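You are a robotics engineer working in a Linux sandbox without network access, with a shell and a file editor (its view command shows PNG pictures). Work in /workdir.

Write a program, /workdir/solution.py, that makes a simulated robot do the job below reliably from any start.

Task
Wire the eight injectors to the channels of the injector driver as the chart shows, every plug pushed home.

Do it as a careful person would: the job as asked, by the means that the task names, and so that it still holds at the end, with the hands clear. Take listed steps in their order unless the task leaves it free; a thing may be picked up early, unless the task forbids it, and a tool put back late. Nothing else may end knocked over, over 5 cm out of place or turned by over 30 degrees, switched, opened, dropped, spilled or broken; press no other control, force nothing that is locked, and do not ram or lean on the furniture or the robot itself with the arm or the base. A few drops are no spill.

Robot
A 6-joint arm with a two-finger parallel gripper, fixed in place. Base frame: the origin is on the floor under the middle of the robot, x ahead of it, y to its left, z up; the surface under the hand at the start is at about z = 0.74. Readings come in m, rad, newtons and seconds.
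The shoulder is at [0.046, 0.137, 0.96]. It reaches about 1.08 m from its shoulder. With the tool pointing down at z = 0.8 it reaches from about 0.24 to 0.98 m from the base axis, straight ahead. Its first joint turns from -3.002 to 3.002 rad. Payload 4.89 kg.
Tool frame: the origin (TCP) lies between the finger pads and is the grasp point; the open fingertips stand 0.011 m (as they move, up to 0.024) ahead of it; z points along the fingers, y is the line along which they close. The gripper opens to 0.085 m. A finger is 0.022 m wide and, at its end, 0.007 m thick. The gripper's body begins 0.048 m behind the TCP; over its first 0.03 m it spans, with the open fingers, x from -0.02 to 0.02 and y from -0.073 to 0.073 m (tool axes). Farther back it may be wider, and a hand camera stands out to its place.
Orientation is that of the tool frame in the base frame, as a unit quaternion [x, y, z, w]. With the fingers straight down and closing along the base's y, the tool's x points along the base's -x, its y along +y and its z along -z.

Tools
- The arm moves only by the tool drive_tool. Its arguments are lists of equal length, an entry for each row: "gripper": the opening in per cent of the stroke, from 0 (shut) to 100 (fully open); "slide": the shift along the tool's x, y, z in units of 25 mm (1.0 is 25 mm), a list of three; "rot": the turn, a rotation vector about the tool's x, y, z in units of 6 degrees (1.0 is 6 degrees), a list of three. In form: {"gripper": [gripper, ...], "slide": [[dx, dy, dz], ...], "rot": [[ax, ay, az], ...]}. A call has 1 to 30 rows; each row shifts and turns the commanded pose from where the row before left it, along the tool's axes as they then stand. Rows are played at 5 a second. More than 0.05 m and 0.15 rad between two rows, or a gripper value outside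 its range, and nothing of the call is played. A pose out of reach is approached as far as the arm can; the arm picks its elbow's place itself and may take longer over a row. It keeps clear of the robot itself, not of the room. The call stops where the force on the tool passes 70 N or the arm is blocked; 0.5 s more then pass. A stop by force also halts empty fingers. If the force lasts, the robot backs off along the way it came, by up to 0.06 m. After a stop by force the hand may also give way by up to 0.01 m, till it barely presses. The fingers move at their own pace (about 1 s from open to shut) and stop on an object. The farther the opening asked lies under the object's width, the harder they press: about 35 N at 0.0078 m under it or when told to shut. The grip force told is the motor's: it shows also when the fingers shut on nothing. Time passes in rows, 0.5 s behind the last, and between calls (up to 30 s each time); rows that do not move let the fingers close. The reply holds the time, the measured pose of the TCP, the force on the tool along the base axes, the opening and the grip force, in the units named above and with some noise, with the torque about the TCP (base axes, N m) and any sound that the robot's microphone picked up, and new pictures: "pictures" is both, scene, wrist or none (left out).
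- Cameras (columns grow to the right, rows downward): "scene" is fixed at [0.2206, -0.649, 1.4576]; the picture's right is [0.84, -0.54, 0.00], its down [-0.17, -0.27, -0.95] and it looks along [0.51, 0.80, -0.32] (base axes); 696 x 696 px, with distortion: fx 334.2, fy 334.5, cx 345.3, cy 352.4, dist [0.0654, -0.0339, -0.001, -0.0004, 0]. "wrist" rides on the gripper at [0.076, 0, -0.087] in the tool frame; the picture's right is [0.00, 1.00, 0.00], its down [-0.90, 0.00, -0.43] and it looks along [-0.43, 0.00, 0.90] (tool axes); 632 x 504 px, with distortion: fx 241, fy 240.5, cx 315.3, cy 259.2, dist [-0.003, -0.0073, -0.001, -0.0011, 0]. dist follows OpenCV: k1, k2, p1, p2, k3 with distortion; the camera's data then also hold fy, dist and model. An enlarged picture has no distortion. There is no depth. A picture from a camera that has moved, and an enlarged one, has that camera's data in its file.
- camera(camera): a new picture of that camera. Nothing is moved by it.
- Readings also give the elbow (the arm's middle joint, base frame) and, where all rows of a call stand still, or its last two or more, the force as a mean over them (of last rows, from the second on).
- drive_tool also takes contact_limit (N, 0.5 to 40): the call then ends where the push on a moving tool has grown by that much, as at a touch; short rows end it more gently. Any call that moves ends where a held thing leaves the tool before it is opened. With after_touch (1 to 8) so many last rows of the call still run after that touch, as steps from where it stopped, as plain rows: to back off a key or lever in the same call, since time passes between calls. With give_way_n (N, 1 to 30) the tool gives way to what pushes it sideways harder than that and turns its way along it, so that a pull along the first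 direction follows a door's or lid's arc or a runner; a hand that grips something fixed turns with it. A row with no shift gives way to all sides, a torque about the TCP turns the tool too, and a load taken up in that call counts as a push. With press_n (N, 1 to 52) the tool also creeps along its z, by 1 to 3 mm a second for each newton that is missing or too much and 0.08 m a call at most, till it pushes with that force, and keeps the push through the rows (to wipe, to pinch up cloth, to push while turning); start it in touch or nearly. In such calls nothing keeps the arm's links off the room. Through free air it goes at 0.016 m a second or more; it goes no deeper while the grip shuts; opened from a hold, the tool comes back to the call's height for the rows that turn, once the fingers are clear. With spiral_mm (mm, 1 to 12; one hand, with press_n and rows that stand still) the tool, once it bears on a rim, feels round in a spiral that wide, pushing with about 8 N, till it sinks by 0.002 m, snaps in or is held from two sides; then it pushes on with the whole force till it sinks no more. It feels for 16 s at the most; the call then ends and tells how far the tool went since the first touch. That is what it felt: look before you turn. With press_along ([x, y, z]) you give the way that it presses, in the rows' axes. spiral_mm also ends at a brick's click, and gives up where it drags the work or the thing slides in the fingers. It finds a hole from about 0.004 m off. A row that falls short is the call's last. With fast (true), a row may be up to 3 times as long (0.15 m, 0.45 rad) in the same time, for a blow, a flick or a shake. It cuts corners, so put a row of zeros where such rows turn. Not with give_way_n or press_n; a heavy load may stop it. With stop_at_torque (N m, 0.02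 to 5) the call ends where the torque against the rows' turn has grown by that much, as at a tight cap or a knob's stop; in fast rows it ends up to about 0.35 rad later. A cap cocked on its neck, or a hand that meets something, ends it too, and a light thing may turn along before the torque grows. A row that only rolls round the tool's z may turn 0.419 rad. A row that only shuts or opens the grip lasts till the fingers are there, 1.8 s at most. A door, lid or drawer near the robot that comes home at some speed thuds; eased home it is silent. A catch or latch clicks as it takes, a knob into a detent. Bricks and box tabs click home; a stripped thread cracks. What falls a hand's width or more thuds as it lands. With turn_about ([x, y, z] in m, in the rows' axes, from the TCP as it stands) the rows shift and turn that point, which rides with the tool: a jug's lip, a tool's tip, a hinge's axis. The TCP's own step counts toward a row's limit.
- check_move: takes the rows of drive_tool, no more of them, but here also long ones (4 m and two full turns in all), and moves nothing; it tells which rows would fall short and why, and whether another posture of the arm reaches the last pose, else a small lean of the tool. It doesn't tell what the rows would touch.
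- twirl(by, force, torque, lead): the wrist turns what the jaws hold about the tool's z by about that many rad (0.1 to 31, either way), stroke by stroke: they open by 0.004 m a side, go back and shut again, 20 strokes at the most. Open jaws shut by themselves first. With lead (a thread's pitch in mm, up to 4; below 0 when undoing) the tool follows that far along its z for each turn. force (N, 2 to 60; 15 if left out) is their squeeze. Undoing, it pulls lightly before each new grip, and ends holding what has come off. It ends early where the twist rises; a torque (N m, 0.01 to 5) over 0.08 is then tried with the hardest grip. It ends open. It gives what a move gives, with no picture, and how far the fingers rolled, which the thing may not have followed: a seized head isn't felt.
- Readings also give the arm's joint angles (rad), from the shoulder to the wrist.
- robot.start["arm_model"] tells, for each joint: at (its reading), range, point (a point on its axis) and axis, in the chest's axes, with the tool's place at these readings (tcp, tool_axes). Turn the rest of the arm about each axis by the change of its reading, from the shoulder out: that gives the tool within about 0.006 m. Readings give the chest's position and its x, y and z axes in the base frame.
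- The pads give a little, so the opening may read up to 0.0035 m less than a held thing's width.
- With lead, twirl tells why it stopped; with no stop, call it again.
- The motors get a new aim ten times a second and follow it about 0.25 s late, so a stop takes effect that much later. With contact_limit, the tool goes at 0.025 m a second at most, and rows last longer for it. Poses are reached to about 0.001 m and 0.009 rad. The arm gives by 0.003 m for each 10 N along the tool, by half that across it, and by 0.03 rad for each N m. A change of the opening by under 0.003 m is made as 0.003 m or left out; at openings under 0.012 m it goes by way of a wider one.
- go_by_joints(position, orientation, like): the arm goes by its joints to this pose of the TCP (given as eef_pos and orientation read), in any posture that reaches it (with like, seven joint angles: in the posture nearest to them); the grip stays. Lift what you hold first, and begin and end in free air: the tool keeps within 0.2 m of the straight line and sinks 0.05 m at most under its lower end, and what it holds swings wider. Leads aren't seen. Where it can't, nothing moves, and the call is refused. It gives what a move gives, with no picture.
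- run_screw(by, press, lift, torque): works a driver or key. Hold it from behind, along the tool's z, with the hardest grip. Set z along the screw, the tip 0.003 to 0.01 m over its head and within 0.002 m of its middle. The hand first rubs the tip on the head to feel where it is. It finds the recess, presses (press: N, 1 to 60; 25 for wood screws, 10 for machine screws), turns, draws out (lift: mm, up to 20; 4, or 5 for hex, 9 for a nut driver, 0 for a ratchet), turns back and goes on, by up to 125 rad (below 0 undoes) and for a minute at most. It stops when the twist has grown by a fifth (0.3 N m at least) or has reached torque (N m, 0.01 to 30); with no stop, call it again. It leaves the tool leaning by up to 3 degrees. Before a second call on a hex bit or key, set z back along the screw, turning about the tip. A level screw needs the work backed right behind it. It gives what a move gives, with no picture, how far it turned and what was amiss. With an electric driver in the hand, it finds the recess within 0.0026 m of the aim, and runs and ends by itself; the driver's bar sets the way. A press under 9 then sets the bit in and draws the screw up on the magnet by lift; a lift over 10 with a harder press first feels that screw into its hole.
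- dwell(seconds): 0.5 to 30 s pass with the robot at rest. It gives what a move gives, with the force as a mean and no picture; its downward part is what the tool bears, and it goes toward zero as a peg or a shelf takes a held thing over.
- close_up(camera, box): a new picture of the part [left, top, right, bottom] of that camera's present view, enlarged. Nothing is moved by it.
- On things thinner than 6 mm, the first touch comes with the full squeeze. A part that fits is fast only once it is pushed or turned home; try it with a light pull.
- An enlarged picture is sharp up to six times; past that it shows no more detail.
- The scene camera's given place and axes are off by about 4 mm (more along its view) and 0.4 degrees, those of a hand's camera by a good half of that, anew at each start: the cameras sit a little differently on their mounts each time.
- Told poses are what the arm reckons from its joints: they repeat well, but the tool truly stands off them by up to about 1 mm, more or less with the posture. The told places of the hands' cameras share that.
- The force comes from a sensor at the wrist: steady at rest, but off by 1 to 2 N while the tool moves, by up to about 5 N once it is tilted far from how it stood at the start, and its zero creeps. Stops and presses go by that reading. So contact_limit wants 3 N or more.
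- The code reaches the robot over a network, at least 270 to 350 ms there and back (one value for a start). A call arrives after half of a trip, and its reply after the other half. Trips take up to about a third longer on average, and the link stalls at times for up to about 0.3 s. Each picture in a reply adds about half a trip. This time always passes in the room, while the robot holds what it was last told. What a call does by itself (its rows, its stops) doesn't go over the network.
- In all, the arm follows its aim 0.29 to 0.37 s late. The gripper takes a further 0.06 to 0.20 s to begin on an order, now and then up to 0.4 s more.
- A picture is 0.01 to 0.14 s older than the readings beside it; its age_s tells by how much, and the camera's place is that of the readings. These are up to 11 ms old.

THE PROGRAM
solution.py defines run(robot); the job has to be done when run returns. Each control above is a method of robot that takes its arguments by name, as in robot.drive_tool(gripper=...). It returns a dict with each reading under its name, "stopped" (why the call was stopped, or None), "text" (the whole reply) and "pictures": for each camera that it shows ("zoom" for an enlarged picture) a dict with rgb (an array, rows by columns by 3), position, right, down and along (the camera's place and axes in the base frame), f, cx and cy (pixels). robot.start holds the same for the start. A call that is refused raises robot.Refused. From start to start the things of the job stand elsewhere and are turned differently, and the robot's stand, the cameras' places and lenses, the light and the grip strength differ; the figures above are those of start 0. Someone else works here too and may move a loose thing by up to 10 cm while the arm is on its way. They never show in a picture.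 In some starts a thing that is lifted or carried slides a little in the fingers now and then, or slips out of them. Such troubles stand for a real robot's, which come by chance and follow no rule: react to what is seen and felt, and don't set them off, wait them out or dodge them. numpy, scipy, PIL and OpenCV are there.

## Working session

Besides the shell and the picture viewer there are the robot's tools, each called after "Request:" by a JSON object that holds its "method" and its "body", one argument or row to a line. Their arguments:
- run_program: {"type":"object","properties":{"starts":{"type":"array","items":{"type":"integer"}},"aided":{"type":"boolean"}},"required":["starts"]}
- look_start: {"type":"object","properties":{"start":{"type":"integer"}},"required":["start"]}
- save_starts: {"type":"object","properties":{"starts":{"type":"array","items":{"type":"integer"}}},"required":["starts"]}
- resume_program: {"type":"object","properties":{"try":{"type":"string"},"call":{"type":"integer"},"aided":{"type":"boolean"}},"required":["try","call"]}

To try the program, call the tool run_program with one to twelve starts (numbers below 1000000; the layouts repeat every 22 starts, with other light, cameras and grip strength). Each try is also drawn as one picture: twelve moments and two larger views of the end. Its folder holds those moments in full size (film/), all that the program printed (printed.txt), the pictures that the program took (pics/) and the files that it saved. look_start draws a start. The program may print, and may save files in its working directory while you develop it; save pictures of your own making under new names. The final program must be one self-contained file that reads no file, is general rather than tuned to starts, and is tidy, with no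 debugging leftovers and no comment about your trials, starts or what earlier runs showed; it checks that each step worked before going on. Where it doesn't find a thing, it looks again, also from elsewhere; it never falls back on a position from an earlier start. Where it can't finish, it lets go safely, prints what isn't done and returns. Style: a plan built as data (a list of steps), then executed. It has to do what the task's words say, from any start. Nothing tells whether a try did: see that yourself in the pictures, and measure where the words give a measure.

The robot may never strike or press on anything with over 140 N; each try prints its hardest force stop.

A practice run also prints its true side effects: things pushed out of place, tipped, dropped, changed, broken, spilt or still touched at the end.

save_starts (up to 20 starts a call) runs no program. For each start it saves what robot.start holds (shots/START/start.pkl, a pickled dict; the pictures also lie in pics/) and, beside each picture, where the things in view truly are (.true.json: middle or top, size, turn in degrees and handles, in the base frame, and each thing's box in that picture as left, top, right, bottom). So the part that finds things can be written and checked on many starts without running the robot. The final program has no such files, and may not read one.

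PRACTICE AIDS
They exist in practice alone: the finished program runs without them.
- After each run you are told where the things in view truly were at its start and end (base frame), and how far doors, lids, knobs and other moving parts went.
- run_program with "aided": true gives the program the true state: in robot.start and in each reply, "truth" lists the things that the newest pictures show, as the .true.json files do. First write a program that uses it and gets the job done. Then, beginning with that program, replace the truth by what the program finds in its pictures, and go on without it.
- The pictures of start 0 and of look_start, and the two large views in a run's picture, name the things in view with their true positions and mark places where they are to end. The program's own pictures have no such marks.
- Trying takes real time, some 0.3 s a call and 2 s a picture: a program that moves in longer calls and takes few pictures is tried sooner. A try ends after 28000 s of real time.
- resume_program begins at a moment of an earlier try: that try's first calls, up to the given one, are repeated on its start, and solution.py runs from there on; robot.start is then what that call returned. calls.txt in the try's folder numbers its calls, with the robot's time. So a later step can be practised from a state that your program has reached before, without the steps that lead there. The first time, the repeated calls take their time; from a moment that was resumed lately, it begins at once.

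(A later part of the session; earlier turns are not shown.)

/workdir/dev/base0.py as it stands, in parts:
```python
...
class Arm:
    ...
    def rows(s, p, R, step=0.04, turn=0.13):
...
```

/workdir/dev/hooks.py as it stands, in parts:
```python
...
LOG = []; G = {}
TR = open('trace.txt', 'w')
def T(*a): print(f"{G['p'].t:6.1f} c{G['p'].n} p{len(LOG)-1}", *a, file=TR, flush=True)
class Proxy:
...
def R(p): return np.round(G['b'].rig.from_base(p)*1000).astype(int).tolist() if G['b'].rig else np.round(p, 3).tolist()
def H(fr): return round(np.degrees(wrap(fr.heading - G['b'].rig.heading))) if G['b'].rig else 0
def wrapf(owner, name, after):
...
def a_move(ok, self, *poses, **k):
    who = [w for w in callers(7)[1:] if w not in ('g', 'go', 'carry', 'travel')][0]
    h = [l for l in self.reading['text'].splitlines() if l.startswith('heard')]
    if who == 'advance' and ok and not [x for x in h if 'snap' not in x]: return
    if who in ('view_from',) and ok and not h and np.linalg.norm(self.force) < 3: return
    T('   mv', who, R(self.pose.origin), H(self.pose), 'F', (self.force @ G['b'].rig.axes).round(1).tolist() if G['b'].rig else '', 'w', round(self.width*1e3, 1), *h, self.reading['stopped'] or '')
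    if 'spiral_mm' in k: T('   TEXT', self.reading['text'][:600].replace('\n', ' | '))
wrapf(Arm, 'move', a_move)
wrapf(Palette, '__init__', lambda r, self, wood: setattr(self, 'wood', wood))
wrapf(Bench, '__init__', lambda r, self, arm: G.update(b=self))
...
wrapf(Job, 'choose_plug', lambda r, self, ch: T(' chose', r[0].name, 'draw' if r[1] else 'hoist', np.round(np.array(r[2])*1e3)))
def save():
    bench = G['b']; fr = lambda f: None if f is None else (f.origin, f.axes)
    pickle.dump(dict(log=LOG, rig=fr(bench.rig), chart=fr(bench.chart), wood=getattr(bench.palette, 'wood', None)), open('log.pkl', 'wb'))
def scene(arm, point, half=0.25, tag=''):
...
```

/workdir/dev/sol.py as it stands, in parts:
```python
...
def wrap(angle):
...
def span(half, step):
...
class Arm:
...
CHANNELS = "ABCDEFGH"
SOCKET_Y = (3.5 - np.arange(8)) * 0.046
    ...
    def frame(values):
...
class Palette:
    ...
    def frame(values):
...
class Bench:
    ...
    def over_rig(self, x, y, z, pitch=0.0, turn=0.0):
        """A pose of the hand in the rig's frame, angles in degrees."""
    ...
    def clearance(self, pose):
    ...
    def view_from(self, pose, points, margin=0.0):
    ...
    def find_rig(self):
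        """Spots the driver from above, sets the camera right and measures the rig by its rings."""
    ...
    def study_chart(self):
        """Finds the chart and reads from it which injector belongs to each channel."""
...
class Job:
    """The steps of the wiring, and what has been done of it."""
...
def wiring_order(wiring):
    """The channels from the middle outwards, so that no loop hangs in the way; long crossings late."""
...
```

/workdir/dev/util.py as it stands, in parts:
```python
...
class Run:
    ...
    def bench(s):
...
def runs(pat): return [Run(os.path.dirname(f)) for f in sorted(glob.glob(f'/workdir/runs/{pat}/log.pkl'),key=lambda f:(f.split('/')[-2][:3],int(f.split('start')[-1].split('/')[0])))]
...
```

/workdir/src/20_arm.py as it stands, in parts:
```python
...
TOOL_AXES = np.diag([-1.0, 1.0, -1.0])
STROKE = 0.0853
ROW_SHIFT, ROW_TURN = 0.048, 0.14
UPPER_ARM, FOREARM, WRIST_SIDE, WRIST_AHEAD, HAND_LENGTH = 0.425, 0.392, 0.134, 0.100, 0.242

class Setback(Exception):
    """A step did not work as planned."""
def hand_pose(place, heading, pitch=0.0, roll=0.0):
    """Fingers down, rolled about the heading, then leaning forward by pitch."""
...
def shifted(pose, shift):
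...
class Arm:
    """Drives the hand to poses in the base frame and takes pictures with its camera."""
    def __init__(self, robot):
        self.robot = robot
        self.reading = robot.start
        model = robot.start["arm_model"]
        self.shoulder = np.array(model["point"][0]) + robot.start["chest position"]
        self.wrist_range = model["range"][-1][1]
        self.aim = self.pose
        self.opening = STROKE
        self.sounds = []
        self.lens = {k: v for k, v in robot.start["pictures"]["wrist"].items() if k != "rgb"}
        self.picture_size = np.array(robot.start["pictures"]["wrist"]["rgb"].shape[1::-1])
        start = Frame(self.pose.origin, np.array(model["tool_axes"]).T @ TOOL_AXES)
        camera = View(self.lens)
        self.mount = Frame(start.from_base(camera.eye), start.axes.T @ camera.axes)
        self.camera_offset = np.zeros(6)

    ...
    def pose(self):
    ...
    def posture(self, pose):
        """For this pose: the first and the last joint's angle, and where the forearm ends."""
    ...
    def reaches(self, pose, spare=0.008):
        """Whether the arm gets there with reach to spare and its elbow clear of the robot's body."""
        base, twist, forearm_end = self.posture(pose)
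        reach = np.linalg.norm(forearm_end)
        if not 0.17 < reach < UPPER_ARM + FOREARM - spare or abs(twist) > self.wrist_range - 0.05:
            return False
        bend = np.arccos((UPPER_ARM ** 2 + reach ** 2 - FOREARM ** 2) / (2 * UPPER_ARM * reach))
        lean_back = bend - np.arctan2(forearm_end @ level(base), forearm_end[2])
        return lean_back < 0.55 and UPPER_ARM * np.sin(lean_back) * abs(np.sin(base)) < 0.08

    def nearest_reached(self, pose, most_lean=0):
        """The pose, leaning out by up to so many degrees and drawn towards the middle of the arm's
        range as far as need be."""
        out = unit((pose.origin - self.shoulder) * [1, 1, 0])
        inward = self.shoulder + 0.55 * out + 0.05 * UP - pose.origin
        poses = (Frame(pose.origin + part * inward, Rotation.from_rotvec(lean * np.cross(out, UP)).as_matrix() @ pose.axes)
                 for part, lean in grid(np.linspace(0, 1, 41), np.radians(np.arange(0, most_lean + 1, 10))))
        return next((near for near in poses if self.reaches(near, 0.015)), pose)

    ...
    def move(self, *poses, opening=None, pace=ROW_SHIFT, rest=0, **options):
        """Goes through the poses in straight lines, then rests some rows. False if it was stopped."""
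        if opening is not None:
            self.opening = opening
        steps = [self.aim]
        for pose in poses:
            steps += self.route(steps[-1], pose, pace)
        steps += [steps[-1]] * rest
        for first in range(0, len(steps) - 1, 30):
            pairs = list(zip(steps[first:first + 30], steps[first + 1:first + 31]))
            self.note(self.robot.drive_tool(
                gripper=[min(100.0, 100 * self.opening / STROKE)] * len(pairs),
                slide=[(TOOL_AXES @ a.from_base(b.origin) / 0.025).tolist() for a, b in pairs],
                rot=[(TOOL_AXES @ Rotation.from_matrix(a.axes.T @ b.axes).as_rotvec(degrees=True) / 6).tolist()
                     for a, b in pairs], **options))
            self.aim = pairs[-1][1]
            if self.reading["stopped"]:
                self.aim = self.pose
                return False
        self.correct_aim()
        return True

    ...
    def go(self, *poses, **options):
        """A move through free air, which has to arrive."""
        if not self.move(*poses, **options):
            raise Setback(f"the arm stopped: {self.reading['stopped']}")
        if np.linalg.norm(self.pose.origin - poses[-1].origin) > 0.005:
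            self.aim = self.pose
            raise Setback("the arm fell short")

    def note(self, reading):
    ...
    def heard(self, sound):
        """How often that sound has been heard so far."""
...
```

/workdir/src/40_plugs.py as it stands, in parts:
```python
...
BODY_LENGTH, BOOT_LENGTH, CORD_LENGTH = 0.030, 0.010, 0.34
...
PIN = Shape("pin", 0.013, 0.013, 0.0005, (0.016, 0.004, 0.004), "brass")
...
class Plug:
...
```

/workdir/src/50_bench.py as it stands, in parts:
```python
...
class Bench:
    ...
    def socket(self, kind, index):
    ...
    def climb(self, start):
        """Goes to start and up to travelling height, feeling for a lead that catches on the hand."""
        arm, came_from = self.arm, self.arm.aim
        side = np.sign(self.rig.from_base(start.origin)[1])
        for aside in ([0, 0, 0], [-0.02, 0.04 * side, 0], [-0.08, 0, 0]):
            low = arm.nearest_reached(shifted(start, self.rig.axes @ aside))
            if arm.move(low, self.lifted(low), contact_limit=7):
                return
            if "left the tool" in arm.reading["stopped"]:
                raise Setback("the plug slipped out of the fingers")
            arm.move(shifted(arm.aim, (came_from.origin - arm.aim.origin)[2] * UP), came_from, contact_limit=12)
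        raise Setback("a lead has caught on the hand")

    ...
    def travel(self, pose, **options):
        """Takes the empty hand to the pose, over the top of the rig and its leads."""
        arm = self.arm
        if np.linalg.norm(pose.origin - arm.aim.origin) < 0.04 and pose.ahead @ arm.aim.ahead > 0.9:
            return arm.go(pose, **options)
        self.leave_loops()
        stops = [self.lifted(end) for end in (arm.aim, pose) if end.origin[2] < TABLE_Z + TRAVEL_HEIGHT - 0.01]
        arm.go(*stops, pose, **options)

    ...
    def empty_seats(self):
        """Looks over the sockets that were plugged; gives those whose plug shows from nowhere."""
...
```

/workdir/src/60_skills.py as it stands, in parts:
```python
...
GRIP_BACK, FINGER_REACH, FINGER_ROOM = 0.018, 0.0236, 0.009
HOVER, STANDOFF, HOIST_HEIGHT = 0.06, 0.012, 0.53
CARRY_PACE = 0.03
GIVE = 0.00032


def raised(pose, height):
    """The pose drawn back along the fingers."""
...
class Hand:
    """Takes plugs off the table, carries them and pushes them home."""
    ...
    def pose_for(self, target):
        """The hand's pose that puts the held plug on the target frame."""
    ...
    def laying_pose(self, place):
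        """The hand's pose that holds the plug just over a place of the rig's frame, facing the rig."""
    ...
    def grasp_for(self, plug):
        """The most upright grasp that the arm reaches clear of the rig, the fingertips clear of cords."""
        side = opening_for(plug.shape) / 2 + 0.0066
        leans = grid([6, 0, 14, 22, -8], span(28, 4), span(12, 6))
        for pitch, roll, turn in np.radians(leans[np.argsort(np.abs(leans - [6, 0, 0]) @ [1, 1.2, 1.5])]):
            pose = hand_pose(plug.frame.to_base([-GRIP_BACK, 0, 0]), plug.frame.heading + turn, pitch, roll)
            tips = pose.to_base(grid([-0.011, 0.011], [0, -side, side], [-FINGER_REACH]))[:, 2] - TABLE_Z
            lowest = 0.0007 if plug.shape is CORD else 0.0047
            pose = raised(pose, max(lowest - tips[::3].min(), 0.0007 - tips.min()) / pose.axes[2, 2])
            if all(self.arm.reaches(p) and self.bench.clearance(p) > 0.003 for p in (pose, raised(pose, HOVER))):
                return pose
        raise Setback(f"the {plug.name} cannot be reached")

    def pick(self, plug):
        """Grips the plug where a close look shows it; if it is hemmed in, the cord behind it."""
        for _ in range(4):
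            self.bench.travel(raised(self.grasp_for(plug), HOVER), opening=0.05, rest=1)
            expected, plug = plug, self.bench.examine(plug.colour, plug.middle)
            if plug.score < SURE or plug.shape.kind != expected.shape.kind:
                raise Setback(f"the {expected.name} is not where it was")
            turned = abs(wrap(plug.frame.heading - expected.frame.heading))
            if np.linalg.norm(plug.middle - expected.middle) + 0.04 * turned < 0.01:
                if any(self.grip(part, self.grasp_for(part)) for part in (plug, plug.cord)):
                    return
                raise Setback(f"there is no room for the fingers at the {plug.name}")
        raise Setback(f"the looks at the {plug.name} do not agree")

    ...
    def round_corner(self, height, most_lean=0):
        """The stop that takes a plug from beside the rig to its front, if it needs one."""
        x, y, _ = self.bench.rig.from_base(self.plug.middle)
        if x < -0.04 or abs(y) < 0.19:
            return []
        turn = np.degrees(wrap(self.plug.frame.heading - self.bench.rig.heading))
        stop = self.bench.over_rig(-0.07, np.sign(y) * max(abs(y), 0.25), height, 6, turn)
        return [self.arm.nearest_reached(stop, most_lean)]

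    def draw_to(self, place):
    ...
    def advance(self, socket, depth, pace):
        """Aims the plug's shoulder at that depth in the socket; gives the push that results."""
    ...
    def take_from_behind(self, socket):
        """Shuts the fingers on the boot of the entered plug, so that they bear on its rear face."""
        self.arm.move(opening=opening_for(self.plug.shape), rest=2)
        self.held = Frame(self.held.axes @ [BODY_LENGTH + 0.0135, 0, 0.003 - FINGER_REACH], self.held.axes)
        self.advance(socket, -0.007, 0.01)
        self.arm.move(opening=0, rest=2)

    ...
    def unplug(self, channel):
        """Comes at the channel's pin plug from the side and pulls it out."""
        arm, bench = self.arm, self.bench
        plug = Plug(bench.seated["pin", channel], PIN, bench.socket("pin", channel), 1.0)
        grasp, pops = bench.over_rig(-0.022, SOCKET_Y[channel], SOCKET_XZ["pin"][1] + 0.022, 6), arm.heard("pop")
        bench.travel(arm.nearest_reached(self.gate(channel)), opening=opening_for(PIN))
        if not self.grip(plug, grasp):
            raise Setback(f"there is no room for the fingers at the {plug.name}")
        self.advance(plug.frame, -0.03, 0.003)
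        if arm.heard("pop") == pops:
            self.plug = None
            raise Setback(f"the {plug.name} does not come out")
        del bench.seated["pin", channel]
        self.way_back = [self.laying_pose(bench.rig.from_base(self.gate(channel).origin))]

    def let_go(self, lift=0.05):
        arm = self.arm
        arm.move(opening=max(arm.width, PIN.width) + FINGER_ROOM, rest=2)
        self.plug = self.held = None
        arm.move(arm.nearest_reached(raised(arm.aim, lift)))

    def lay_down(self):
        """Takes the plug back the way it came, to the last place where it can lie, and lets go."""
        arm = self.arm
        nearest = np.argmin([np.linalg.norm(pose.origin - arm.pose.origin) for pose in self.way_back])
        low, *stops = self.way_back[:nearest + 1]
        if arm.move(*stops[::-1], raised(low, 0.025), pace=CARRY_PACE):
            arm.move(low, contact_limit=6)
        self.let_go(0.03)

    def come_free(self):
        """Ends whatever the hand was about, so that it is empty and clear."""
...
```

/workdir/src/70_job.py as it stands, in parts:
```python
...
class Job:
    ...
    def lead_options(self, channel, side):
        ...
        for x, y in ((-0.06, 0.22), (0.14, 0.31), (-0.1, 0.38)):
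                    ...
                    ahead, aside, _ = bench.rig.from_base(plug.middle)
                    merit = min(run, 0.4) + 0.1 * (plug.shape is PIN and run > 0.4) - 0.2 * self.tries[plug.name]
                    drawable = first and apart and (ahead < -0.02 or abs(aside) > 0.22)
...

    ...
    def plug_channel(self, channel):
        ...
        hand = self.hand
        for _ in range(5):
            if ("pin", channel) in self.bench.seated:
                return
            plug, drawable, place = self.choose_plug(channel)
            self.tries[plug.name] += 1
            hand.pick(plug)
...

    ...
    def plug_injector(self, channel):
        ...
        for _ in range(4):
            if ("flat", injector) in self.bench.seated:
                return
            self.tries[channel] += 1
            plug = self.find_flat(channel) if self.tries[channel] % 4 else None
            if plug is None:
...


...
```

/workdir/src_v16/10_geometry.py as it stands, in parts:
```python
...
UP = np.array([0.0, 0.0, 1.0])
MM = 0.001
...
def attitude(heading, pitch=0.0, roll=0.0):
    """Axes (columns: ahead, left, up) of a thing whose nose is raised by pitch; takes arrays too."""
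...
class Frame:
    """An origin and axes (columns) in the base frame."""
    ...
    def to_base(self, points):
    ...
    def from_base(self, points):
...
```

```bash
cd /workdir && python3 - <<'E'
def sub(path, old, new, count=1):
    s=open(path).read(); assert s.count(old)>=1,(path,old); open(path,'w').write(s.replace(old,new,count))
sub('src/20_arm.py','''            self.aim = pairs[-1][1]
            if self.reading["stopped"]:
                self.aim = self.pose
''','''            self.aim, self.hitch = pairs[-1][1], self.reading["stopped"]
            if np.linalg.norm(self.pose.origin - self.aim.origin) > 0.005 + 1.3 * GIVE * np.linalg.norm(self.force):
                self.hitch = self.hitch or "it fell short"
            if self.hitch:
                self.aim = self.pose
''')
sub('src/20_arm.py','''            raise Setback(f"the arm stopped: {self.reading['stopped']}")
        if np.linalg.norm(self.pose.origin - poses[-1].origin) > 0.005:
            self.aim = self.pose
            raise Setback("the arm fell short")
''','''            raise Setback(f"the arm did not arrive: {self.hitch}")
''')
sub('src/20_arm.py','"""A move through free air, which has to arrive."""','"""A move that has to arrive."""')
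sub('src/20_arm.py','then rests some rows. False if it was stopped."""','then rests some rows. False if it did not arrive."""')
sub('src/20_arm.py','        self.sounds = []\n','        self.hitch = None\n        self.sounds = []\n')
sub('src/20_arm.py','STROKE = 0.0853\n','STROKE = 0.0853\nGIVE = 0.00032\n')
sub('src/60_skills.py','GIVE = 0.00032\n','')
sub('src/50_bench.py','in arm.reading["stopped"]','in arm.hitch')
sub('src/60_skills.py','''        arm = self.arm
        if not arm.move(self.pose_for(shifted(socket, depth * socket.ahead)), pace=pace, rest=2):
            raise Setback(f"the arm stopped: {arm.reading['stopped']}")
        return -arm.force @ socket.ahead
''','''        self.arm.go(self.pose_for(shifted(socket, depth * socket.ahead)), pace=pace, rest=2)
        return -self.arm.force @ socket.ahead
''')
sub('src/60_skills.py','Frame(self.held.axes @ [BODY_LENGTH + 0.0135, 0, 0.003 - FINGER_REACH], self.held.axes)','Frame((0.006 - FINGER_REACH) * UP + (BODY_LENGTH + 0.0115) * self.held.ahead, self.held.axes)')
sub('src/60_skills.py','''        self.advance(plug.frame, -0.03, 0.003)
        if arm.heard("pop") == pops:
            self.plug = None
            raise Setback(f"the {plug.name} does not come out")
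        del bench.seated["pin", channel]
''','''        arm.move(shifted(grasp, -0.03 * bench.rig.ahead), pace=0.003, rest=1)
        if arm.heard("pop") == pops:
            self.let_go(0.014)
            raise Setback(f"the {plug.name} does not come out")
        del bench.seated["pin", channel]
''')
sub('src/60_skills.py','''    def let_go(self, lift=0.05):
        arm = self.arm
        arm.move(opening=max(arm.width, PIN.width) + FINGER_ROOM, rest=2)''','''    def let_go(self, lift, room=FINGER_ROOM):
        arm = self.arm
        arm.move(opening=max(arm.width, PIN.width) + room, rest=2)''')
sub('src/60_skills.py','''            arm.move(low, contact_limit=6)
        self.let_go(0.03)''','''            arm.move(low, contact_limit=6)
        self.let_go(0.03, 2 * FINGER_ROOM)''')
sub('src/70_job.py','- 0.2 * self.tries','- 0.07 * self.tries')
sub('src/70_job.py','''        for _ in range(5):
            if ("pin", channel) in self.bench.seated:
                return
''','''        if ("pin", channel) in self.bench.seated:
            return
        for _ in range(5):
''')
sub('src/70_job.py','''        for _ in range(4):
            if ("flat", injector) in self.bench.seated:
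                return
''','''        if ("flat", injector) in self.bench.seated:
            return
        for _ in range(4):
''')
sub('dev/hooks.py',"self.reading['stopped'] or '')","(self.hitch or '')[:70])")
sub('dev/hooks.py',"    if 'spiral_mm' in k: T('   TEXT', self.reading['text'][:600].replace('\\n', ' | '))\n","")
sub('dev/hooks.py',"if who in ('view_from',) and ok","if who in ('view_from', 'grip', 'pick', 'let_go') and ok")
sub('dev/hooks.py',"def save():","wrapf(Hand, 'grip', lambda r, self, plug, g: T('  grip', plug.name, r, R(self.arm.pose.origin), H(self.arm.pose), round(self.arm.width*1e3, 1)))\nwrapf(Bench, 'empty_seats', lambda r, self: T('  EMPTY', r))\ndef save():")
E
dev/build.sh >/dev/null; cat > dev/t_route.py <<'E'
from util import *
r=runs('016_start13')[0]
class Rb: start=pickle.load(open('/workdir/shots/13/start.pkl','rb'))
arm=Arm(Rb); b=r.bench(); b.arm=arm; h=Hand(b)
pl=Plug('purple',PIN,Frame(b.rig.to_base([39,-278,6])*0+b.rig.to_base(np.array([39,-278,6])*MM),attitude(b.rig.heading+np.radians(121))),1); h.plug=pl
g=h.grasp_for(pl); top=arm.nearest_reached(shifted(g,0.5*UP),60); c=h.round_corner(0.5,60)[0]; s=arm.nearest_reached(shifted(h.laying_pose([-.13,-.275]),.4*UP),60)
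for a,z in ((top,c),(c,s)):
    for f in (arm.path,arm.route):
        print([(round(np.linalg.norm(arm.posture(p)[2])*1e3),round(arm.posture(p)[1],1)) for p in f(a,z,.03)])
print(b.rig.from_base(top.origin),b.rig.from_base(c.origin),np.degrees(np.arccos([top.axes[2,2],c.axes[2,2],s.axes[2,2]])))
E
python3 dev/t_route.py
```

```text
[(792, np.float64(-3.0)), (807, np.float64(-3.0)), (823, np.float64(-3.0)), (838, np.float64(-3.1)), (853, np.float64(-3.1)), (868, np.float64(-3.1))]
[(792, np.float64(-3.0)), (807, np.float64(-3.0)), (823, np.float64(-3.0)), (838, np.float64(-3.1)), (853, np.float64(-3.1)), (868, np.float64(-3.1))]
[(862, np.float64(-2.9)), (855, np.float64(-2.8)), (848, np.float64(-2.7)), (841, np.float64(-2.6)), (833, np.float64(-2.4)), (825, np.float64(-2.3)), (817, np.float64(-2.2)), (809, np.float64(-2.1)), (800, np.float64(-1.9)), (792, np.float64(-1.8)), (783, np.float64(-1.7)), (774, np.float64(-1.6)), (766, np.float64(-1.4)), (757, np.float64(-1.3)), (749, np.float64(-1.2)), (741, np.float64(-1.0))]
[(844, np.float64(-3.0)), (821, np.float64(-2.9)), (797, np.float64(-2.8)), (797, np.float64(-2.7)), (796, np.float64(-2.6)), (792, np.float64(-2.4)), (788, np.float64(-2.3)), (784, np.float64(-2.2)), (779, np.float64(-2.1)), (774, np.float64(-1.9)), (769, np.float64(-1.8)), (764, np.float64(-1.7)), (759, np.float64(-1.6)), (755, np.float64(-1.4)), (750, np.float64(-1.3)), (746, np.float64(-1.2)), (741, np.float64(-1.0))]
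[ 0.0495 -0.2955  0.5293] [-0.07   -0.2909  0.5   ] [34.416  6.     6.   ]
```

```bash
cd /workdir && python3 - <<'E'
def sub(path, old, new, count=1):
    s=open(path).read(); assert s.count(old)>=1,(path,old); open(path,'w').write(s.replace(old,new,count))
sub('src/20_arm.py','''        base, twist, forearm_end = self.posture(pose)
''','''        base, _, forearm_end = self.posture(pose)
''')
sub('src/20_arm.py',' - spare or abs(twist) > self.wrist_range - 0.05:',' - spare:')
sub('src/20_arm.py','''    def nearest_reached(''','''    def turns_to(self, pose):
        """Whether the last joint stays well within its range in this pose."""
        return abs(self.posture(pose)[1]) < self.wrist_range - 0.12

    def nearest_reached(''')
sub('src/60_skills.py','span(28, 4), span(12, 6))','span(28, 4), span(15, 5))')
sub('src/60_skills.py','''            if all(self.arm.reaches(p) and self.bench.clearance(p) > 0.003 for p in (pose, raised(pose, HOVER))):
''','''            if all(self.arm.reaches(p) and self.arm.turns_to(p) and self.bench.clearance(p) > 0.003
                   for p in (pose, raised(pose, HOVER))):
''')
sub('src/60_skills.py','''        turn = np.degrees(wrap(self.plug.frame.heading - self.bench.rig.heading))
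        stop = self.bench.over_rig(-0.07, np.sign(y) * max(abs(y), 0.25), height, 6, turn)
        return [self.arm.nearest_reached(stop, most_lean)]
''','''        place, aim = self.bench.rig.to_base([-0.07, np.sign(y) * max(abs(y), 0.25), height]), self.arm.aim
        twisted = wrap(self.arm.posture(hand_pose(place, aim.heading))[1] - self.arm.posture(aim)[1])
        return [self.arm.nearest_reached(hand_pose(place, aim.heading + twisted, 0.1), most_lean)]
''')
E
dev/build.sh >/dev/null; sed -i 's/g=h.grasp_for(pl); top=arm.nearest_reached(shifted(g,0.5\*UP),60);/g=h.grasp_for(pl); top=arm.aim=arm.nearest_reached(shifted(g,0.5*UP),60);/; s/round(arm.posture(p)\[1\],1)/float(round(arm.posture(p)[1],2))/; s/for f in (arm.path,arm.route)/for f in (arm.route,)/' dev/t_route.py; python3 dev/t_route.py
cat > dev/full3.py <<'E'
FORCE = {}
_press = Hand.press
def press(self, socket, clicks):
    key = (self.plug.shape.kind, int(np.argmin(np.abs(SOCKET_Y - self.bench.rig.from_base(socket.origin)[1]))))
    if FORCE.pop(key, None):
        T('FORCED SHOVE'); self.advance(socket, -0.002, 0.004); return self.arm.heard('snap') > clicks
    return _press(self, socket, clicks)
Hand.press = press
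def run(robot):
    job = Job(Proxy(robot)); b = job.bench; bad = []
    def attempt(f, ch):
        for k in range(4):
            T('STEP', f.__name__, CHANNELS[ch])
            try: return f(ch)
            except Setback as e:
                T('SETBACK', e); bad.append(f'{f.__name__[5:9]} {CHANNELS[ch]} p{len(LOG)-1}: {str(e)[:50]}'); scene(job.arm, b.rig.to_base([-0.03, 0, 0.1]), 0.35); job.hand.come_free()
        raise Setback('gave up')
    try:
        b.find_rig(); b.study_chart()
        k = int(b.rig.origin[0]*1e4) % 4
        if TEST and k < 2: FORCE['pin', 4] = FORCE['flat', 3] = True
        if TEST and k >= 2: job.tries[5] = 3
        for ch in wiring_order(b.wiring):
            attempt(job.plug_channel, ch); attempt(job.plug_injector, ch)
        print('ALL DONE', b.empty_seats())
    except Exception: traceback.print_exc(file=TR); print(traceback.format_exc().splitlines()[-1])
    try:
        b.view_from(b.over_rig(-0.1, 0, 0.3, 20), b.rig.to_base([-0.02, 0, 0.08]), 0.2)
        scene(job.arm, b.rig.to_base([-0.03, 0, 0.1]), 0.3)
    except Exception: traceback.print_exc(file=TR)
    print('snaps', job.arm.heard('snap'), 'pops', job.arm.heard('pop'), *bad[:4], sep='; ')
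    save()
TEST = True
E
dev/build.sh dev/hooks.py dev/full3.py; python3 -c "import solution"; python3 -m pyflakes dev/sol.py 2>/dev/null
```

```text
[(782, -2.93), (780, -2.94), (778, -2.94), (777, -2.95), (776, -2.95)]
[(775, -2.82), (776, -2.69), (777, -2.55), (778, -2.42), (779, -2.29), (780, -2.16), (781, -2.03), (780, -1.9), (778, -1.78), (776, -1.65), (772, -1.53), (766, -1.4), (759, -1.28), (751, -1.16), (741, -1.03)]
[ 0.0509 -0.2947  0.5293] [-0.07   -0.2909  0.5   ] [33.0244 14.8427  6.    ]
```

Request:
{"method": "run_program", "body": {
  "starts": [0,4,9,13,1,2,3,5]
}}

```text
start 0: the program ran to its end; ended at 1173 s after 573 calls; force stops 0; side effects: none; picture: runs/017_start0/film.png
truly, at the start (base frame, m): red injector lead middle [0.367, 0.504, 0.743]; red pin plug middle [0.399, 0.395, 0.746], turned -153.0 degrees; red flat plug middle [0.435, 0.417, 0.746], turned -153.0 degrees; blue injector lead middle [0.358, 0.68, 0.743]; blue pin plug middle [0.396, 0.573, 0.746], turned -150.0 degrees; blue flat plug middle [0.431, 0.597, 0.747], turned -150.0 degrees; yellow injector lead middle [0.413, 0.672, 0.744]; yellow pin plug middle [0.494, 0.592, 0.746], turned -124.0 degrees; yellow flat plug middle [0.515, 0.629, 0.746], turned -124.0 degrees; green injector lead middle [0.469, 0.769, 0.743]; green pin plug middle [0.533, 0.675, 0.746], turned -135.0 degrees; green flat plug middle [0.561, 0.707, 0.746], turned -135.0 degrees; white injector lead middle [0.775, -0.03, 0.743]; white pin plug middle [0.718, 0.069, 0.746], turned 19.0 degrees; white flat plug middle [0.759, 0.08, 0.746], turned 19.0 degrees; orange injector lead middle [0.809, 0.075, 0.743]
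truly, at the end (base frame, m): red injector lead middle [0.569, 0.386, 0.819]; red pin plug middle [0.615, 0.379, 0.77], turned -45.0 degrees; red flat plug middle [0.644, 0.473, 0.886], turned -45.0 degrees; blue injector lead middle [0.517, 0.428, 0.825]; blue pin plug middle [0.55, 0.444, 0.77], turned -45.0 degrees; blue flat plug middle [0.612, 0.505, 0.886], turned -45.0 degrees; yellow injector lead middle [0.469, 0.494, 0.807]; yellow pin plug middle [0.518, 0.476, 0.77], turned -45.0 degrees; yellow flat plug middle [0.579, 0.538, 0.886], turned -45.0 degrees; green injector lead middle [0.622, 0.312, 0.837]; green pin plug middle [0.583, 0.411, 0.77], turned -45.0 degrees; green flat plug middle [0.774, 0.343, 0.886], turned -45.0 degrees; white injector lead middle [0.622, 0.311, 0.837]; white pin plug middle [0.647, 0.346, 0.77], turned -45.0 degrees; white flat plug middle [0.677, 0.44, 0.886], turned -45.0 degrees; orange injector lead middle [0.646, 0.281, 0.84]
ALL DONE []
snaps; 17; pops; 1; chan A p161: no pin plug came free

start 4: the program ran to its end; ended at 1236 s after 621 calls; force stops 1, the hardest at 70 N; side effects: none; picture: runs/017_start4/film.png
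truly, at the start (base frame, m): red injector lead middle [0.253, 0.358, 0.743]; red pin plug middle [0.356, 0.312, 0.746], turned -103.0 degrees; red flat plug middle [0.363, 0.353, 0.746], turned -104.0 degrees; blue injector lead middle [0.312, 0.543, 0.743]; blue pin plug middle [0.383, 0.454, 0.746], turned -131.0 degrees; blue flat plug middle [0.408, 0.488, 0.746], turned -131.0 degrees; yellow injector lead middle [0.347, 0.631, 0.743]; yellow pin plug middle [0.417, 0.544, 0.746], turned -133.0 degrees; yellow flat plug middle [0.436, 0.567, 0.746], turned -135.0 degrees; green injector lead middle [0.376, 0.696, 0.743]; green pin plug middle [0.468, 0.631, 0.746], turned -116.0 degrees; green flat plug middle [0.483, 0.667, 0.746], turned -115.0 degrees; white injector lead middle [0.817, -0.019, 0.744]; white pin plug middle [0.704, 0.003, 0.746], turned 70.0 degrees; white flat plug middle [0.724, 0.036, 0.746], turned 70.0 degrees; orange injector lead middle [0.708, 0.031, 0.747]
truly, at the end (base frame, m): red injector lead middle [0.472, 0.322, 0.816]; red pin plug middle [0.544, 0.308, 0.77], turned -45.0 degrees; red flat plug middle [0.573, 0.402, 0.886], turned -45.0 degrees; blue injector lead middle [0.312, 0.543, 0.743]; blue pin plug middle [0.383, 0.454, 0.746], turned -131.0 degrees; blue flat plug middle [0.408, 0.488, 0.746], turned -131.0 degrees; yellow injector lead middle [0.347, 0.631, 0.743]; yellow pin plug middle [0.417, 0.544, 0.746], turned -133.0 degrees; yellow flat plug middle [0.436, 0.567, 0.746], turned -135.0 degrees; green injector lead middle [0.376, 0.696, 0.743]; green pin plug middle [0.468, 0.631, 0.746], turned -116.0 degrees; green flat plug middle [0.483, 0.667, 0.746], turned -115.0 degrees; white injector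 lead middle [0.588, 0.187, 0.84]; white pin plug middle [0.642, 0.211, 0.77], turned -67.0 degrees; white flat plug middle [0.671, 0.305, 0.886], turned -45.0 degrees; orange injector lead middle [0.535, 0.246, 0.839]
<run_path>.Setback: gave up
snaps; 13; pops; 4; chan H p116: there is no room for the fingers at the purple pin; chan H p125: there is no room for the fingers at the purple pin; chan H p134: there is no room for the fingers at the purple pin; inje H p164: the arm did not arrive: stopped in row 6: the forc

start 9: the program ran to its end; ended at 961 s after 524 calls; force stops 0; side effects: none; picture: runs/017_start9/film.png
truly, at the start (base frame, m): red injector lead middle [0.428, 0.502, 0.743]; red pin plug middle [0.477, 0.4, 0.746], turned -144.0 degrees; red flat plug middle [0.509, 0.427, 0.746], turned -144.0 degrees; blue injector lead middle [0.45, 0.568, 0.743]; blue pin plug middle [0.514, 0.475, 0.746], turned -135.0 degrees; blue flat plug middle [0.542, 0.506, 0.746], turned -135.0 degrees; yellow injector lead middle [0.492, 0.63, 0.743]; yellow pin plug middle [0.563, 0.541, 0.746], turned -130.0 degrees; yellow flat plug middle [0.588, 0.575, 0.746], turned -130.0 degrees; green injector lead middle [0.541, 0.691, 0.743]; green pin plug middle [0.612, 0.602, 0.746], turned -131.0 degrees; green flat plug middle [0.637, 0.636, 0.746], turned -131.0 degrees; white injector lead middle [0.837, -0.026, 0.743]; white pin plug middle [0.787, 0.076, 0.746], turned 15.0 degrees; white flat plug middle [0.828, 0.084, 0.746], turned 15.0 degrees; orange injector lead middle [0.975, 0.021, 0.743]
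truly, at the end (base frame, m): red injector lead middle [0.641, 0.332, 0.811]; red pin plug middle [0.686, 0.308, 0.77], turned -45.0 degrees; red flat plug middle [0.715, 0.402, 0.886], turned -45.0 degrees; blue injector lead middle [0.689, 0.247, 0.842]; blue pin plug middle [0.653, 0.341, 0.77], turned -45.0 degrees; blue flat plug middle [0.845, 0.272, 0.886], turned -45.0 degrees; yellow injector lead middle [0.589, 0.354, 0.834]; yellow pin plug middle [0.621, 0.373, 0.77], turned -45.0 degrees; yellow flat plug middle [0.682, 0.435, 0.886], turned -44.0 degrees; green injector lead middle [0.533, 0.398, 0.829]; green pin plug middle [0.588, 0.406, 0.77], turned -45.0 degrees; green flat plug middle [0.65, 0.468, 0.886], turned -45.0 degrees; white injector lead middle [0.684, 0.243, 0.841]; white pin plug middle [0.718, 0.276, 0.77], turned -45.0 degrees; white flat plug middle [0.747, 0.37, 0.886], turned -45.0 degrees; orange injector lead middle [0.713, 0.212, 0.842]
ALL DONE []
snaps; 17; pops; 1; chan G p66: the grip did not close on the black flat plug; chan G p89: the grip did not close on the black flat plug; chan G p112: the grip did not close on the black flat plug

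start 13: the program ran to its end; ended at 967 s after 579 calls; force stops 0; side effects: il black lead a on the floor; il black lead b on the floor; picture: runs/017_start13/film.png
truly, at the start (base frame, m): red injector lead middle [0.329, 0.396, 0.743]; red pin plug middle [0.429, 0.342, 0.746], turned -108.0 degrees; red flat plug middle [0.439, 0.383, 0.746], turned -108.0 degrees; blue injector lead middle [0.387, 0.486, 0.743]; blue pin plug middle [0.485, 0.428, 0.746], turned -110.0 degrees; blue flat plug middle [0.496, 0.469, 0.746], turned -110.0 degrees; yellow injector lead middle [0.477, 0.582, 0.743]; yellow pin plug middle [0.545, 0.491, 0.746], turned -133.0 degrees; yellow flat plug middle [0.571, 0.524, 0.746], turned -133.0 degrees; green injector lead middle [0.548, 0.677, 0.743]; green pin plug middle [0.629, 0.596, 0.746], turned -124.0 degrees; green flat plug middle [0.65, 0.633, 0.746], turned -124.0 degrees; white injector lead middle [0.93, -0.084, 0.743]; white pin plug middle [0.834, -0.023, 0.746], turned 47.0 degrees; white flat plug middle [0.865, 0.005, 0.746], turned 47.0 degrees; orange injector lead middle [0.815, 0.049, 0.743]
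truly, at the end (base frame, m): red injector lead middle [0.591, 0.261, 0.848]; red pin plug middle [0.65, 0.273, 0.77], turned -45.0 degrees; red flat plug middle [0.68, 0.367, 0.886], turned -45.0 degrees; blue injector lead middle [0.782, 0.099, 0.836]; blue pin plug middle [0.781, 0.143, 0.77], turned -45.0 degrees; blue flat plug middle [0.842, 0.204, 0.886], turned -45.0 degrees; yellow injector lead middle [0.658, 0.207, 0.837]; yellow pin plug middle [0.618, 0.305, 0.77], turned -45.0 degrees; yellow flat plug middle [0.81, 0.237, 0.887], turned -45.0 degrees; green injector lead middle [0.534, 0.321, 0.843]; green pin plug middle [0.585, 0.338, 0.77], turned -45.0 degrees; green flat plug middle [0.647, 0.399, 0.886], turned -45.0 degrees; white injector lead middle [0.674, 0.178, 0.837]; white pin plug middle [0.716, 0.208, 0.77], turned -45.0 degrees; white flat plug middle [0.745, 0.302, 0.886], turned -45.0 degrees; orange injector lead middle [0.717, 0.227, 0.829]
<run_path>.Setback: gave up
snaps; 14; pops; 0; inje C p134: the yellow flat plug has shifted in the fingers; chan A p191: no loose lead was found; chan A p221: no loose lead was found; chan A p251: no loose lead was found

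start 1: the program ran to its end; ended at 935 s after 464 calls; force stops 0; side effects: none; picture: runs/017_start1/film.png
truly, at the start (base frame, m): red injector lead middle [0.274, 0.429, 0.743]; red pin plug middle [0.331, 0.331, 0.746], turned -139.0 degrees; red flat plug middle [0.361, 0.361, 0.746], turned -139.0 degrees; blue injector lead middle [0.255, 0.585, 0.743]; blue pin plug middle [0.338, 0.507, 0.746], turned -123.0 degrees; blue flat plug middle [0.358, 0.544, 0.746], turned -123.0 degrees; yellow injector lead middle [0.324, 0.681, 0.744]; yellow pin plug middle [0.379, 0.58, 0.746], turned -142.0 degrees; yellow flat plug middle [0.408, 0.611, 0.746], turned -141.0 degrees; green injector lead middle [0.374, 0.708, 0.744]; green pin plug middle [0.457, 0.633, 0.746], turned -124.0 degrees; green flat plug middle [0.477, 0.665, 0.746], turned -122.0 degrees; white injector lead middle [0.673, 0.021, 0.743]; white pin plug middle [0.595, 0.104, 0.746], turned 33.0 degrees; white flat plug middle [0.632, 0.124, 0.746], turned 33.0 degrees; orange injector lead middle [0.767, 0.059, 0.743]
truly, at the end (base frame, m): red injector lead middle [0.461, 0.351, 0.82]; red pin plug middle [0.509, 0.344, 0.77], turned -45.0 degrees; red flat plug middle [0.538, 0.438, 0.886], turned -45.0 degrees; blue injector lead middle [0.515, 0.278, 0.839]; blue pin plug middle [0.477, 0.376, 0.77], turned -45.0 degrees; blue flat plug middle [0.668, 0.307, 0.886], turned -45.0 degrees; yellow injector lead middle [0.325, 0.355, 0.754]; yellow pin plug middle [0.444, 0.409, 0.77], turned -45.0 degrees; yellow flat plug middle [0.318, 0.477, 0.75], turned -21.0 degrees; green injector lead middle [0.2, 0.36, 0.742]; green pin plug middle [0.322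, 0.352, 0.746], turned -80.0 degrees; green flat plug middle [0.29, 0.414, 0.748], turned -89.0 degrees; white injector lead middle [0.509, 0.278, 0.839]; white pin plug middle [0.542, 0.311, 0.77], turned -45.0 degrees; white flat plug middle [0.571, 0.405, 0.886], turned -45.0 degrees; orange injector lead middle [0.54, 0.246, 0.84]
<run_path>.Setback: gave up
snaps; 14; pops; 1; inje B p146: the yellow flat plug is not where it was; inje B p154: the yellow flat plug has shifted in the fingers; inje B p161: the yellow flat plug is not where it was; inje B p168: the yellow flat plug is not where it was

start 2: the program ran to its end; ended at 1019 s after 501 calls; force stops 0; side effects: none; picture: runs/017_start2/film.png
truly, at the start (base frame, m): red injector lead middle [0.314, 0.39, 0.743]; red pin plug middle [0.402, 0.318, 0.746], turned -119.0 degrees; red flat plug middle [0.419, 0.356, 0.746], turned -119.0 degrees; blue injector lead middle [0.397, 0.479, 0.743]; blue pin plug middle [0.452, 0.38, 0.746], turned -140.0 degrees; blue flat plug middle [0.482, 0.409, 0.746], turned -140.0 degrees; yellow injector lead middle [0.444, 0.658, 0.743]; yellow pin plug middle [0.479, 0.55, 0.746], turned -151.0 degrees; yellow flat plug middle [0.515, 0.573, 0.746], turned -151.0 degrees; green injector lead middle [0.508, 0.723, 0.743]; green pin plug middle [0.543, 0.615, 0.746], turned -151.0 degrees; green flat plug middle [0.579, 0.638, 0.746], turned -151.0 degrees; white injector lead middle [0.758, 0.046, 0.743]; white pin plug middle [0.668, 0.115, 0.746], turned 42.0 degrees; white flat plug middle [0.701, 0.141, 0.746], turned 42.0 degrees; orange injector lead middle [0.875, 0.031, 0.743]
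truly, at the end (base frame, m): red injector lead middle [0.563, 0.315, 0.843]; red pin plug middle [0.615, 0.308, 0.77], turned -45.0 degrees; red flat plug middle [0.644, 0.402, 0.886], turned -45.0 degrees; blue injector lead middle [0.624, 0.246, 0.842]; blue pin plug middle [0.582, 0.34, 0.77], turned -45.0 degrees; blue flat plug middle [0.774, 0.272, 0.887], turned -45.0 degrees; yellow injector lead middle [0.461, 0.4, 0.827]; yellow pin plug middle [0.518, 0.406, 0.77], turned -45.0 degrees; yellow flat plug middle [0.579, 0.467, 0.887], turned -45.0 degrees; green injector lead middle [0.515, 0.361, 0.824]; green pin plug middle [0.55, 0.373, 0.77], turned -45.0 degrees; green flat plug middle [0.612, 0.435, 0.886], turned -45.0 degrees; white injector lead middle [0.61, 0.248, 0.846]; white pin plug middle [0.648, 0.276, 0.77], turned -45.0 degrees; white flat plug middle [0.677, 0.37, 0.886], turned -45.0 degrees; orange injector lead middle [0.628, 0.226, 0.847]
ALL DONE []
snaps; 16; pops; 0; inje E p32: the white flat plug has shifted in the fingers; inje F p53: the orange flat plug missed its socket; inje H p100: the purple flat plug missed its socket; inje A p149: the yellow flat plug has shifted in the fingers

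start 3: the program ran to its end; ended at 1170 s after 550 calls; force stops 0; side effects: none; picture: runs/017_start3/film.png
truly, at the start (base frame, m): red injector lead middle [0.366, 0.379, 0.744]; red pin plug middle [0.449, 0.298, 0.746], turned -103.0 degrees; red flat plug middle [0.455, 0.34, 0.746], turned -103.0 degrees; blue injector lead middle [0.28, 0.456, 0.743]; blue pin plug middle [0.342, 0.36, 0.746], turned -137.0 degrees; blue flat plug middle [0.37, 0.391, 0.746], turned -137.0 degrees; yellow injector lead middle [0.389, 0.623, 0.743]; yellow pin plug middle [0.432, 0.518, 0.746], turned -147.0 degrees; yellow flat plug middle [0.466, 0.544, 0.746], turned -147.0 degrees; green injector lead middle [0.482, 0.71, 0.743]; green pin plug middle [0.498, 0.598, 0.746], turned -161.0 degrees; green flat plug middle [0.537, 0.614, 0.746], turned -161.0 degrees; white injector lead middle [0.686, -0.046, 0.743]; white pin plug middle [0.617, 0.045, 0.746], turned 26.0 degrees; white flat plug middle [0.656, 0.061, 0.746], turned 26.0 degrees; orange injector lead middle [0.835, -0.052, 0.743]
truly, at the end (base frame, m): red injector lead middle [0.522, 0.339, 0.799]; red pin plug middle [0.58, 0.273, 0.77], turned -46.0 degrees; red flat plug middle [0.608, 0.367, 0.885], turned -48.0 degrees; blue injector lead middle [0.593, 0.208, 0.838]; blue pin plug middle [0.547, 0.305, 0.77], turned -45.0 degrees; blue flat plug middle [0.739, 0.237, 0.886], turned -45.0 degrees; yellow injector lead middle [0.478, 0.325, 0.822]; yellow pin plug middle [0.515, 0.338, 0.77], turned -45.0 degrees; yellow flat plug middle [0.576, 0.399, 0.886], turned -45.0 degrees; green injector lead middle [0.426, 0.362, 0.839]; green pin plug middle [0.48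, 0.368, 0.77], turned -45.0 degrees; green flat plug middle [0.544, 0.432, 0.886], turned -45.0 degrees; white injector lead middle [0.582, 0.21, 0.844]; white pin plug middle [0.612, 0.24, 0.77], turned -45.0 degrees; white flat plug middle [0.641, 0.334, 0.886], turned -45.0 degrees; orange injector lead middle [0.611, 0.175, 0.839]
ALL DONE []
snaps; 18; pops; 2

start 5: the program ran to its end; ended at 354 s after 172 calls; force stops 0; side effects: none; picture: runs/017_start5/film.png
truly, at the start (base frame, m): red injector lead middle [0.24, 0.454, 0.743]; red pin plug middle [0.261, 0.341, 0.746], turned -160.0 degrees; red flat plug middle [0.299, 0.362, 0.746], turned -159.0 degrees; blue injector lead middle [0.248, 0.546, 0.743]; blue pin plug middle [0.321, 0.464, 0.746], turned -130.0 degrees; blue flat plug middle [0.337, 0.481, 0.746], turned -132.0 degrees; yellow injector lead middle [0.336, 0.62, 0.743]; yellow pin plug middle [0.402, 0.525, 0.746], turned -139.0 degrees; yellow flat plug middle [0.424, 0.559, 0.746], turned -133.0 degrees; green injector lead middle [0.379, 0.69, 0.743]; green pin plug middle [0.452, 0.606, 0.746], turned -130.0 degrees; green flat plug middle [0.474, 0.633, 0.746], turned -127.0 degrees; white injector lead middle [0.703, -0.097, 0.743]; white pin plug middle [0.649, 0.003, 0.746], turned 18.0 degrees; white flat plug middle [0.69, 0.013, 0.746], turned 18.0 degrees; orange injector lead middle [0.739, 0.009, 0.743]
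truly, at the end (base frame, m): red injector lead middle [0.473, 0.31, 0.834]; red pin plug middle [0.544, 0.308, 0.77], turned -45.0 degrees; red flat plug middle [0.573, 0.402, 0.886], turned -45.0 degrees; blue injector lead middle [0.248, 0.546, 0.743]; blue pin plug middle [0.321, 0.464, 0.746], turned -130.0 degrees; blue flat plug middle [0.337, 0.481, 0.746], turned -132.0 degrees; yellow injector lead middle [0.336, 0.62, 0.743]; yellow pin plug middle [0.402, 0.525, 0.746], turned -139.0 degrees; yellow flat plug middle [0.424, 0.559, 0.746], turned -133.0 degrees; green injector lead middle [0.379, 0.69, 0.743]; green pin plug middle [0.452, 0.606, 0.746], turned -130.0 degrees; green flat plug middle [0.474, 0.633, 0.746], turned -127.0 degrees; white injector lead middle [0.5, 0.181, 0.747]; white pin plug middle [0.577, 0.276, 0.77], turned -45.0 degrees; white flat plug middle [0.6, 0.206, 0.747], turned -54.0 degrees; orange injector lead middle [0.455, 0.102, 0.681]
<run_path>.Setback: gave up
snaps; 3; pops; 0; chan E p23: the white pin plug did not click; chan E p30: the orange pin plug missed its socket; chan E p37: the orange pin plug missed its socket; chan E p55: the purple pin plug missed its socket
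```

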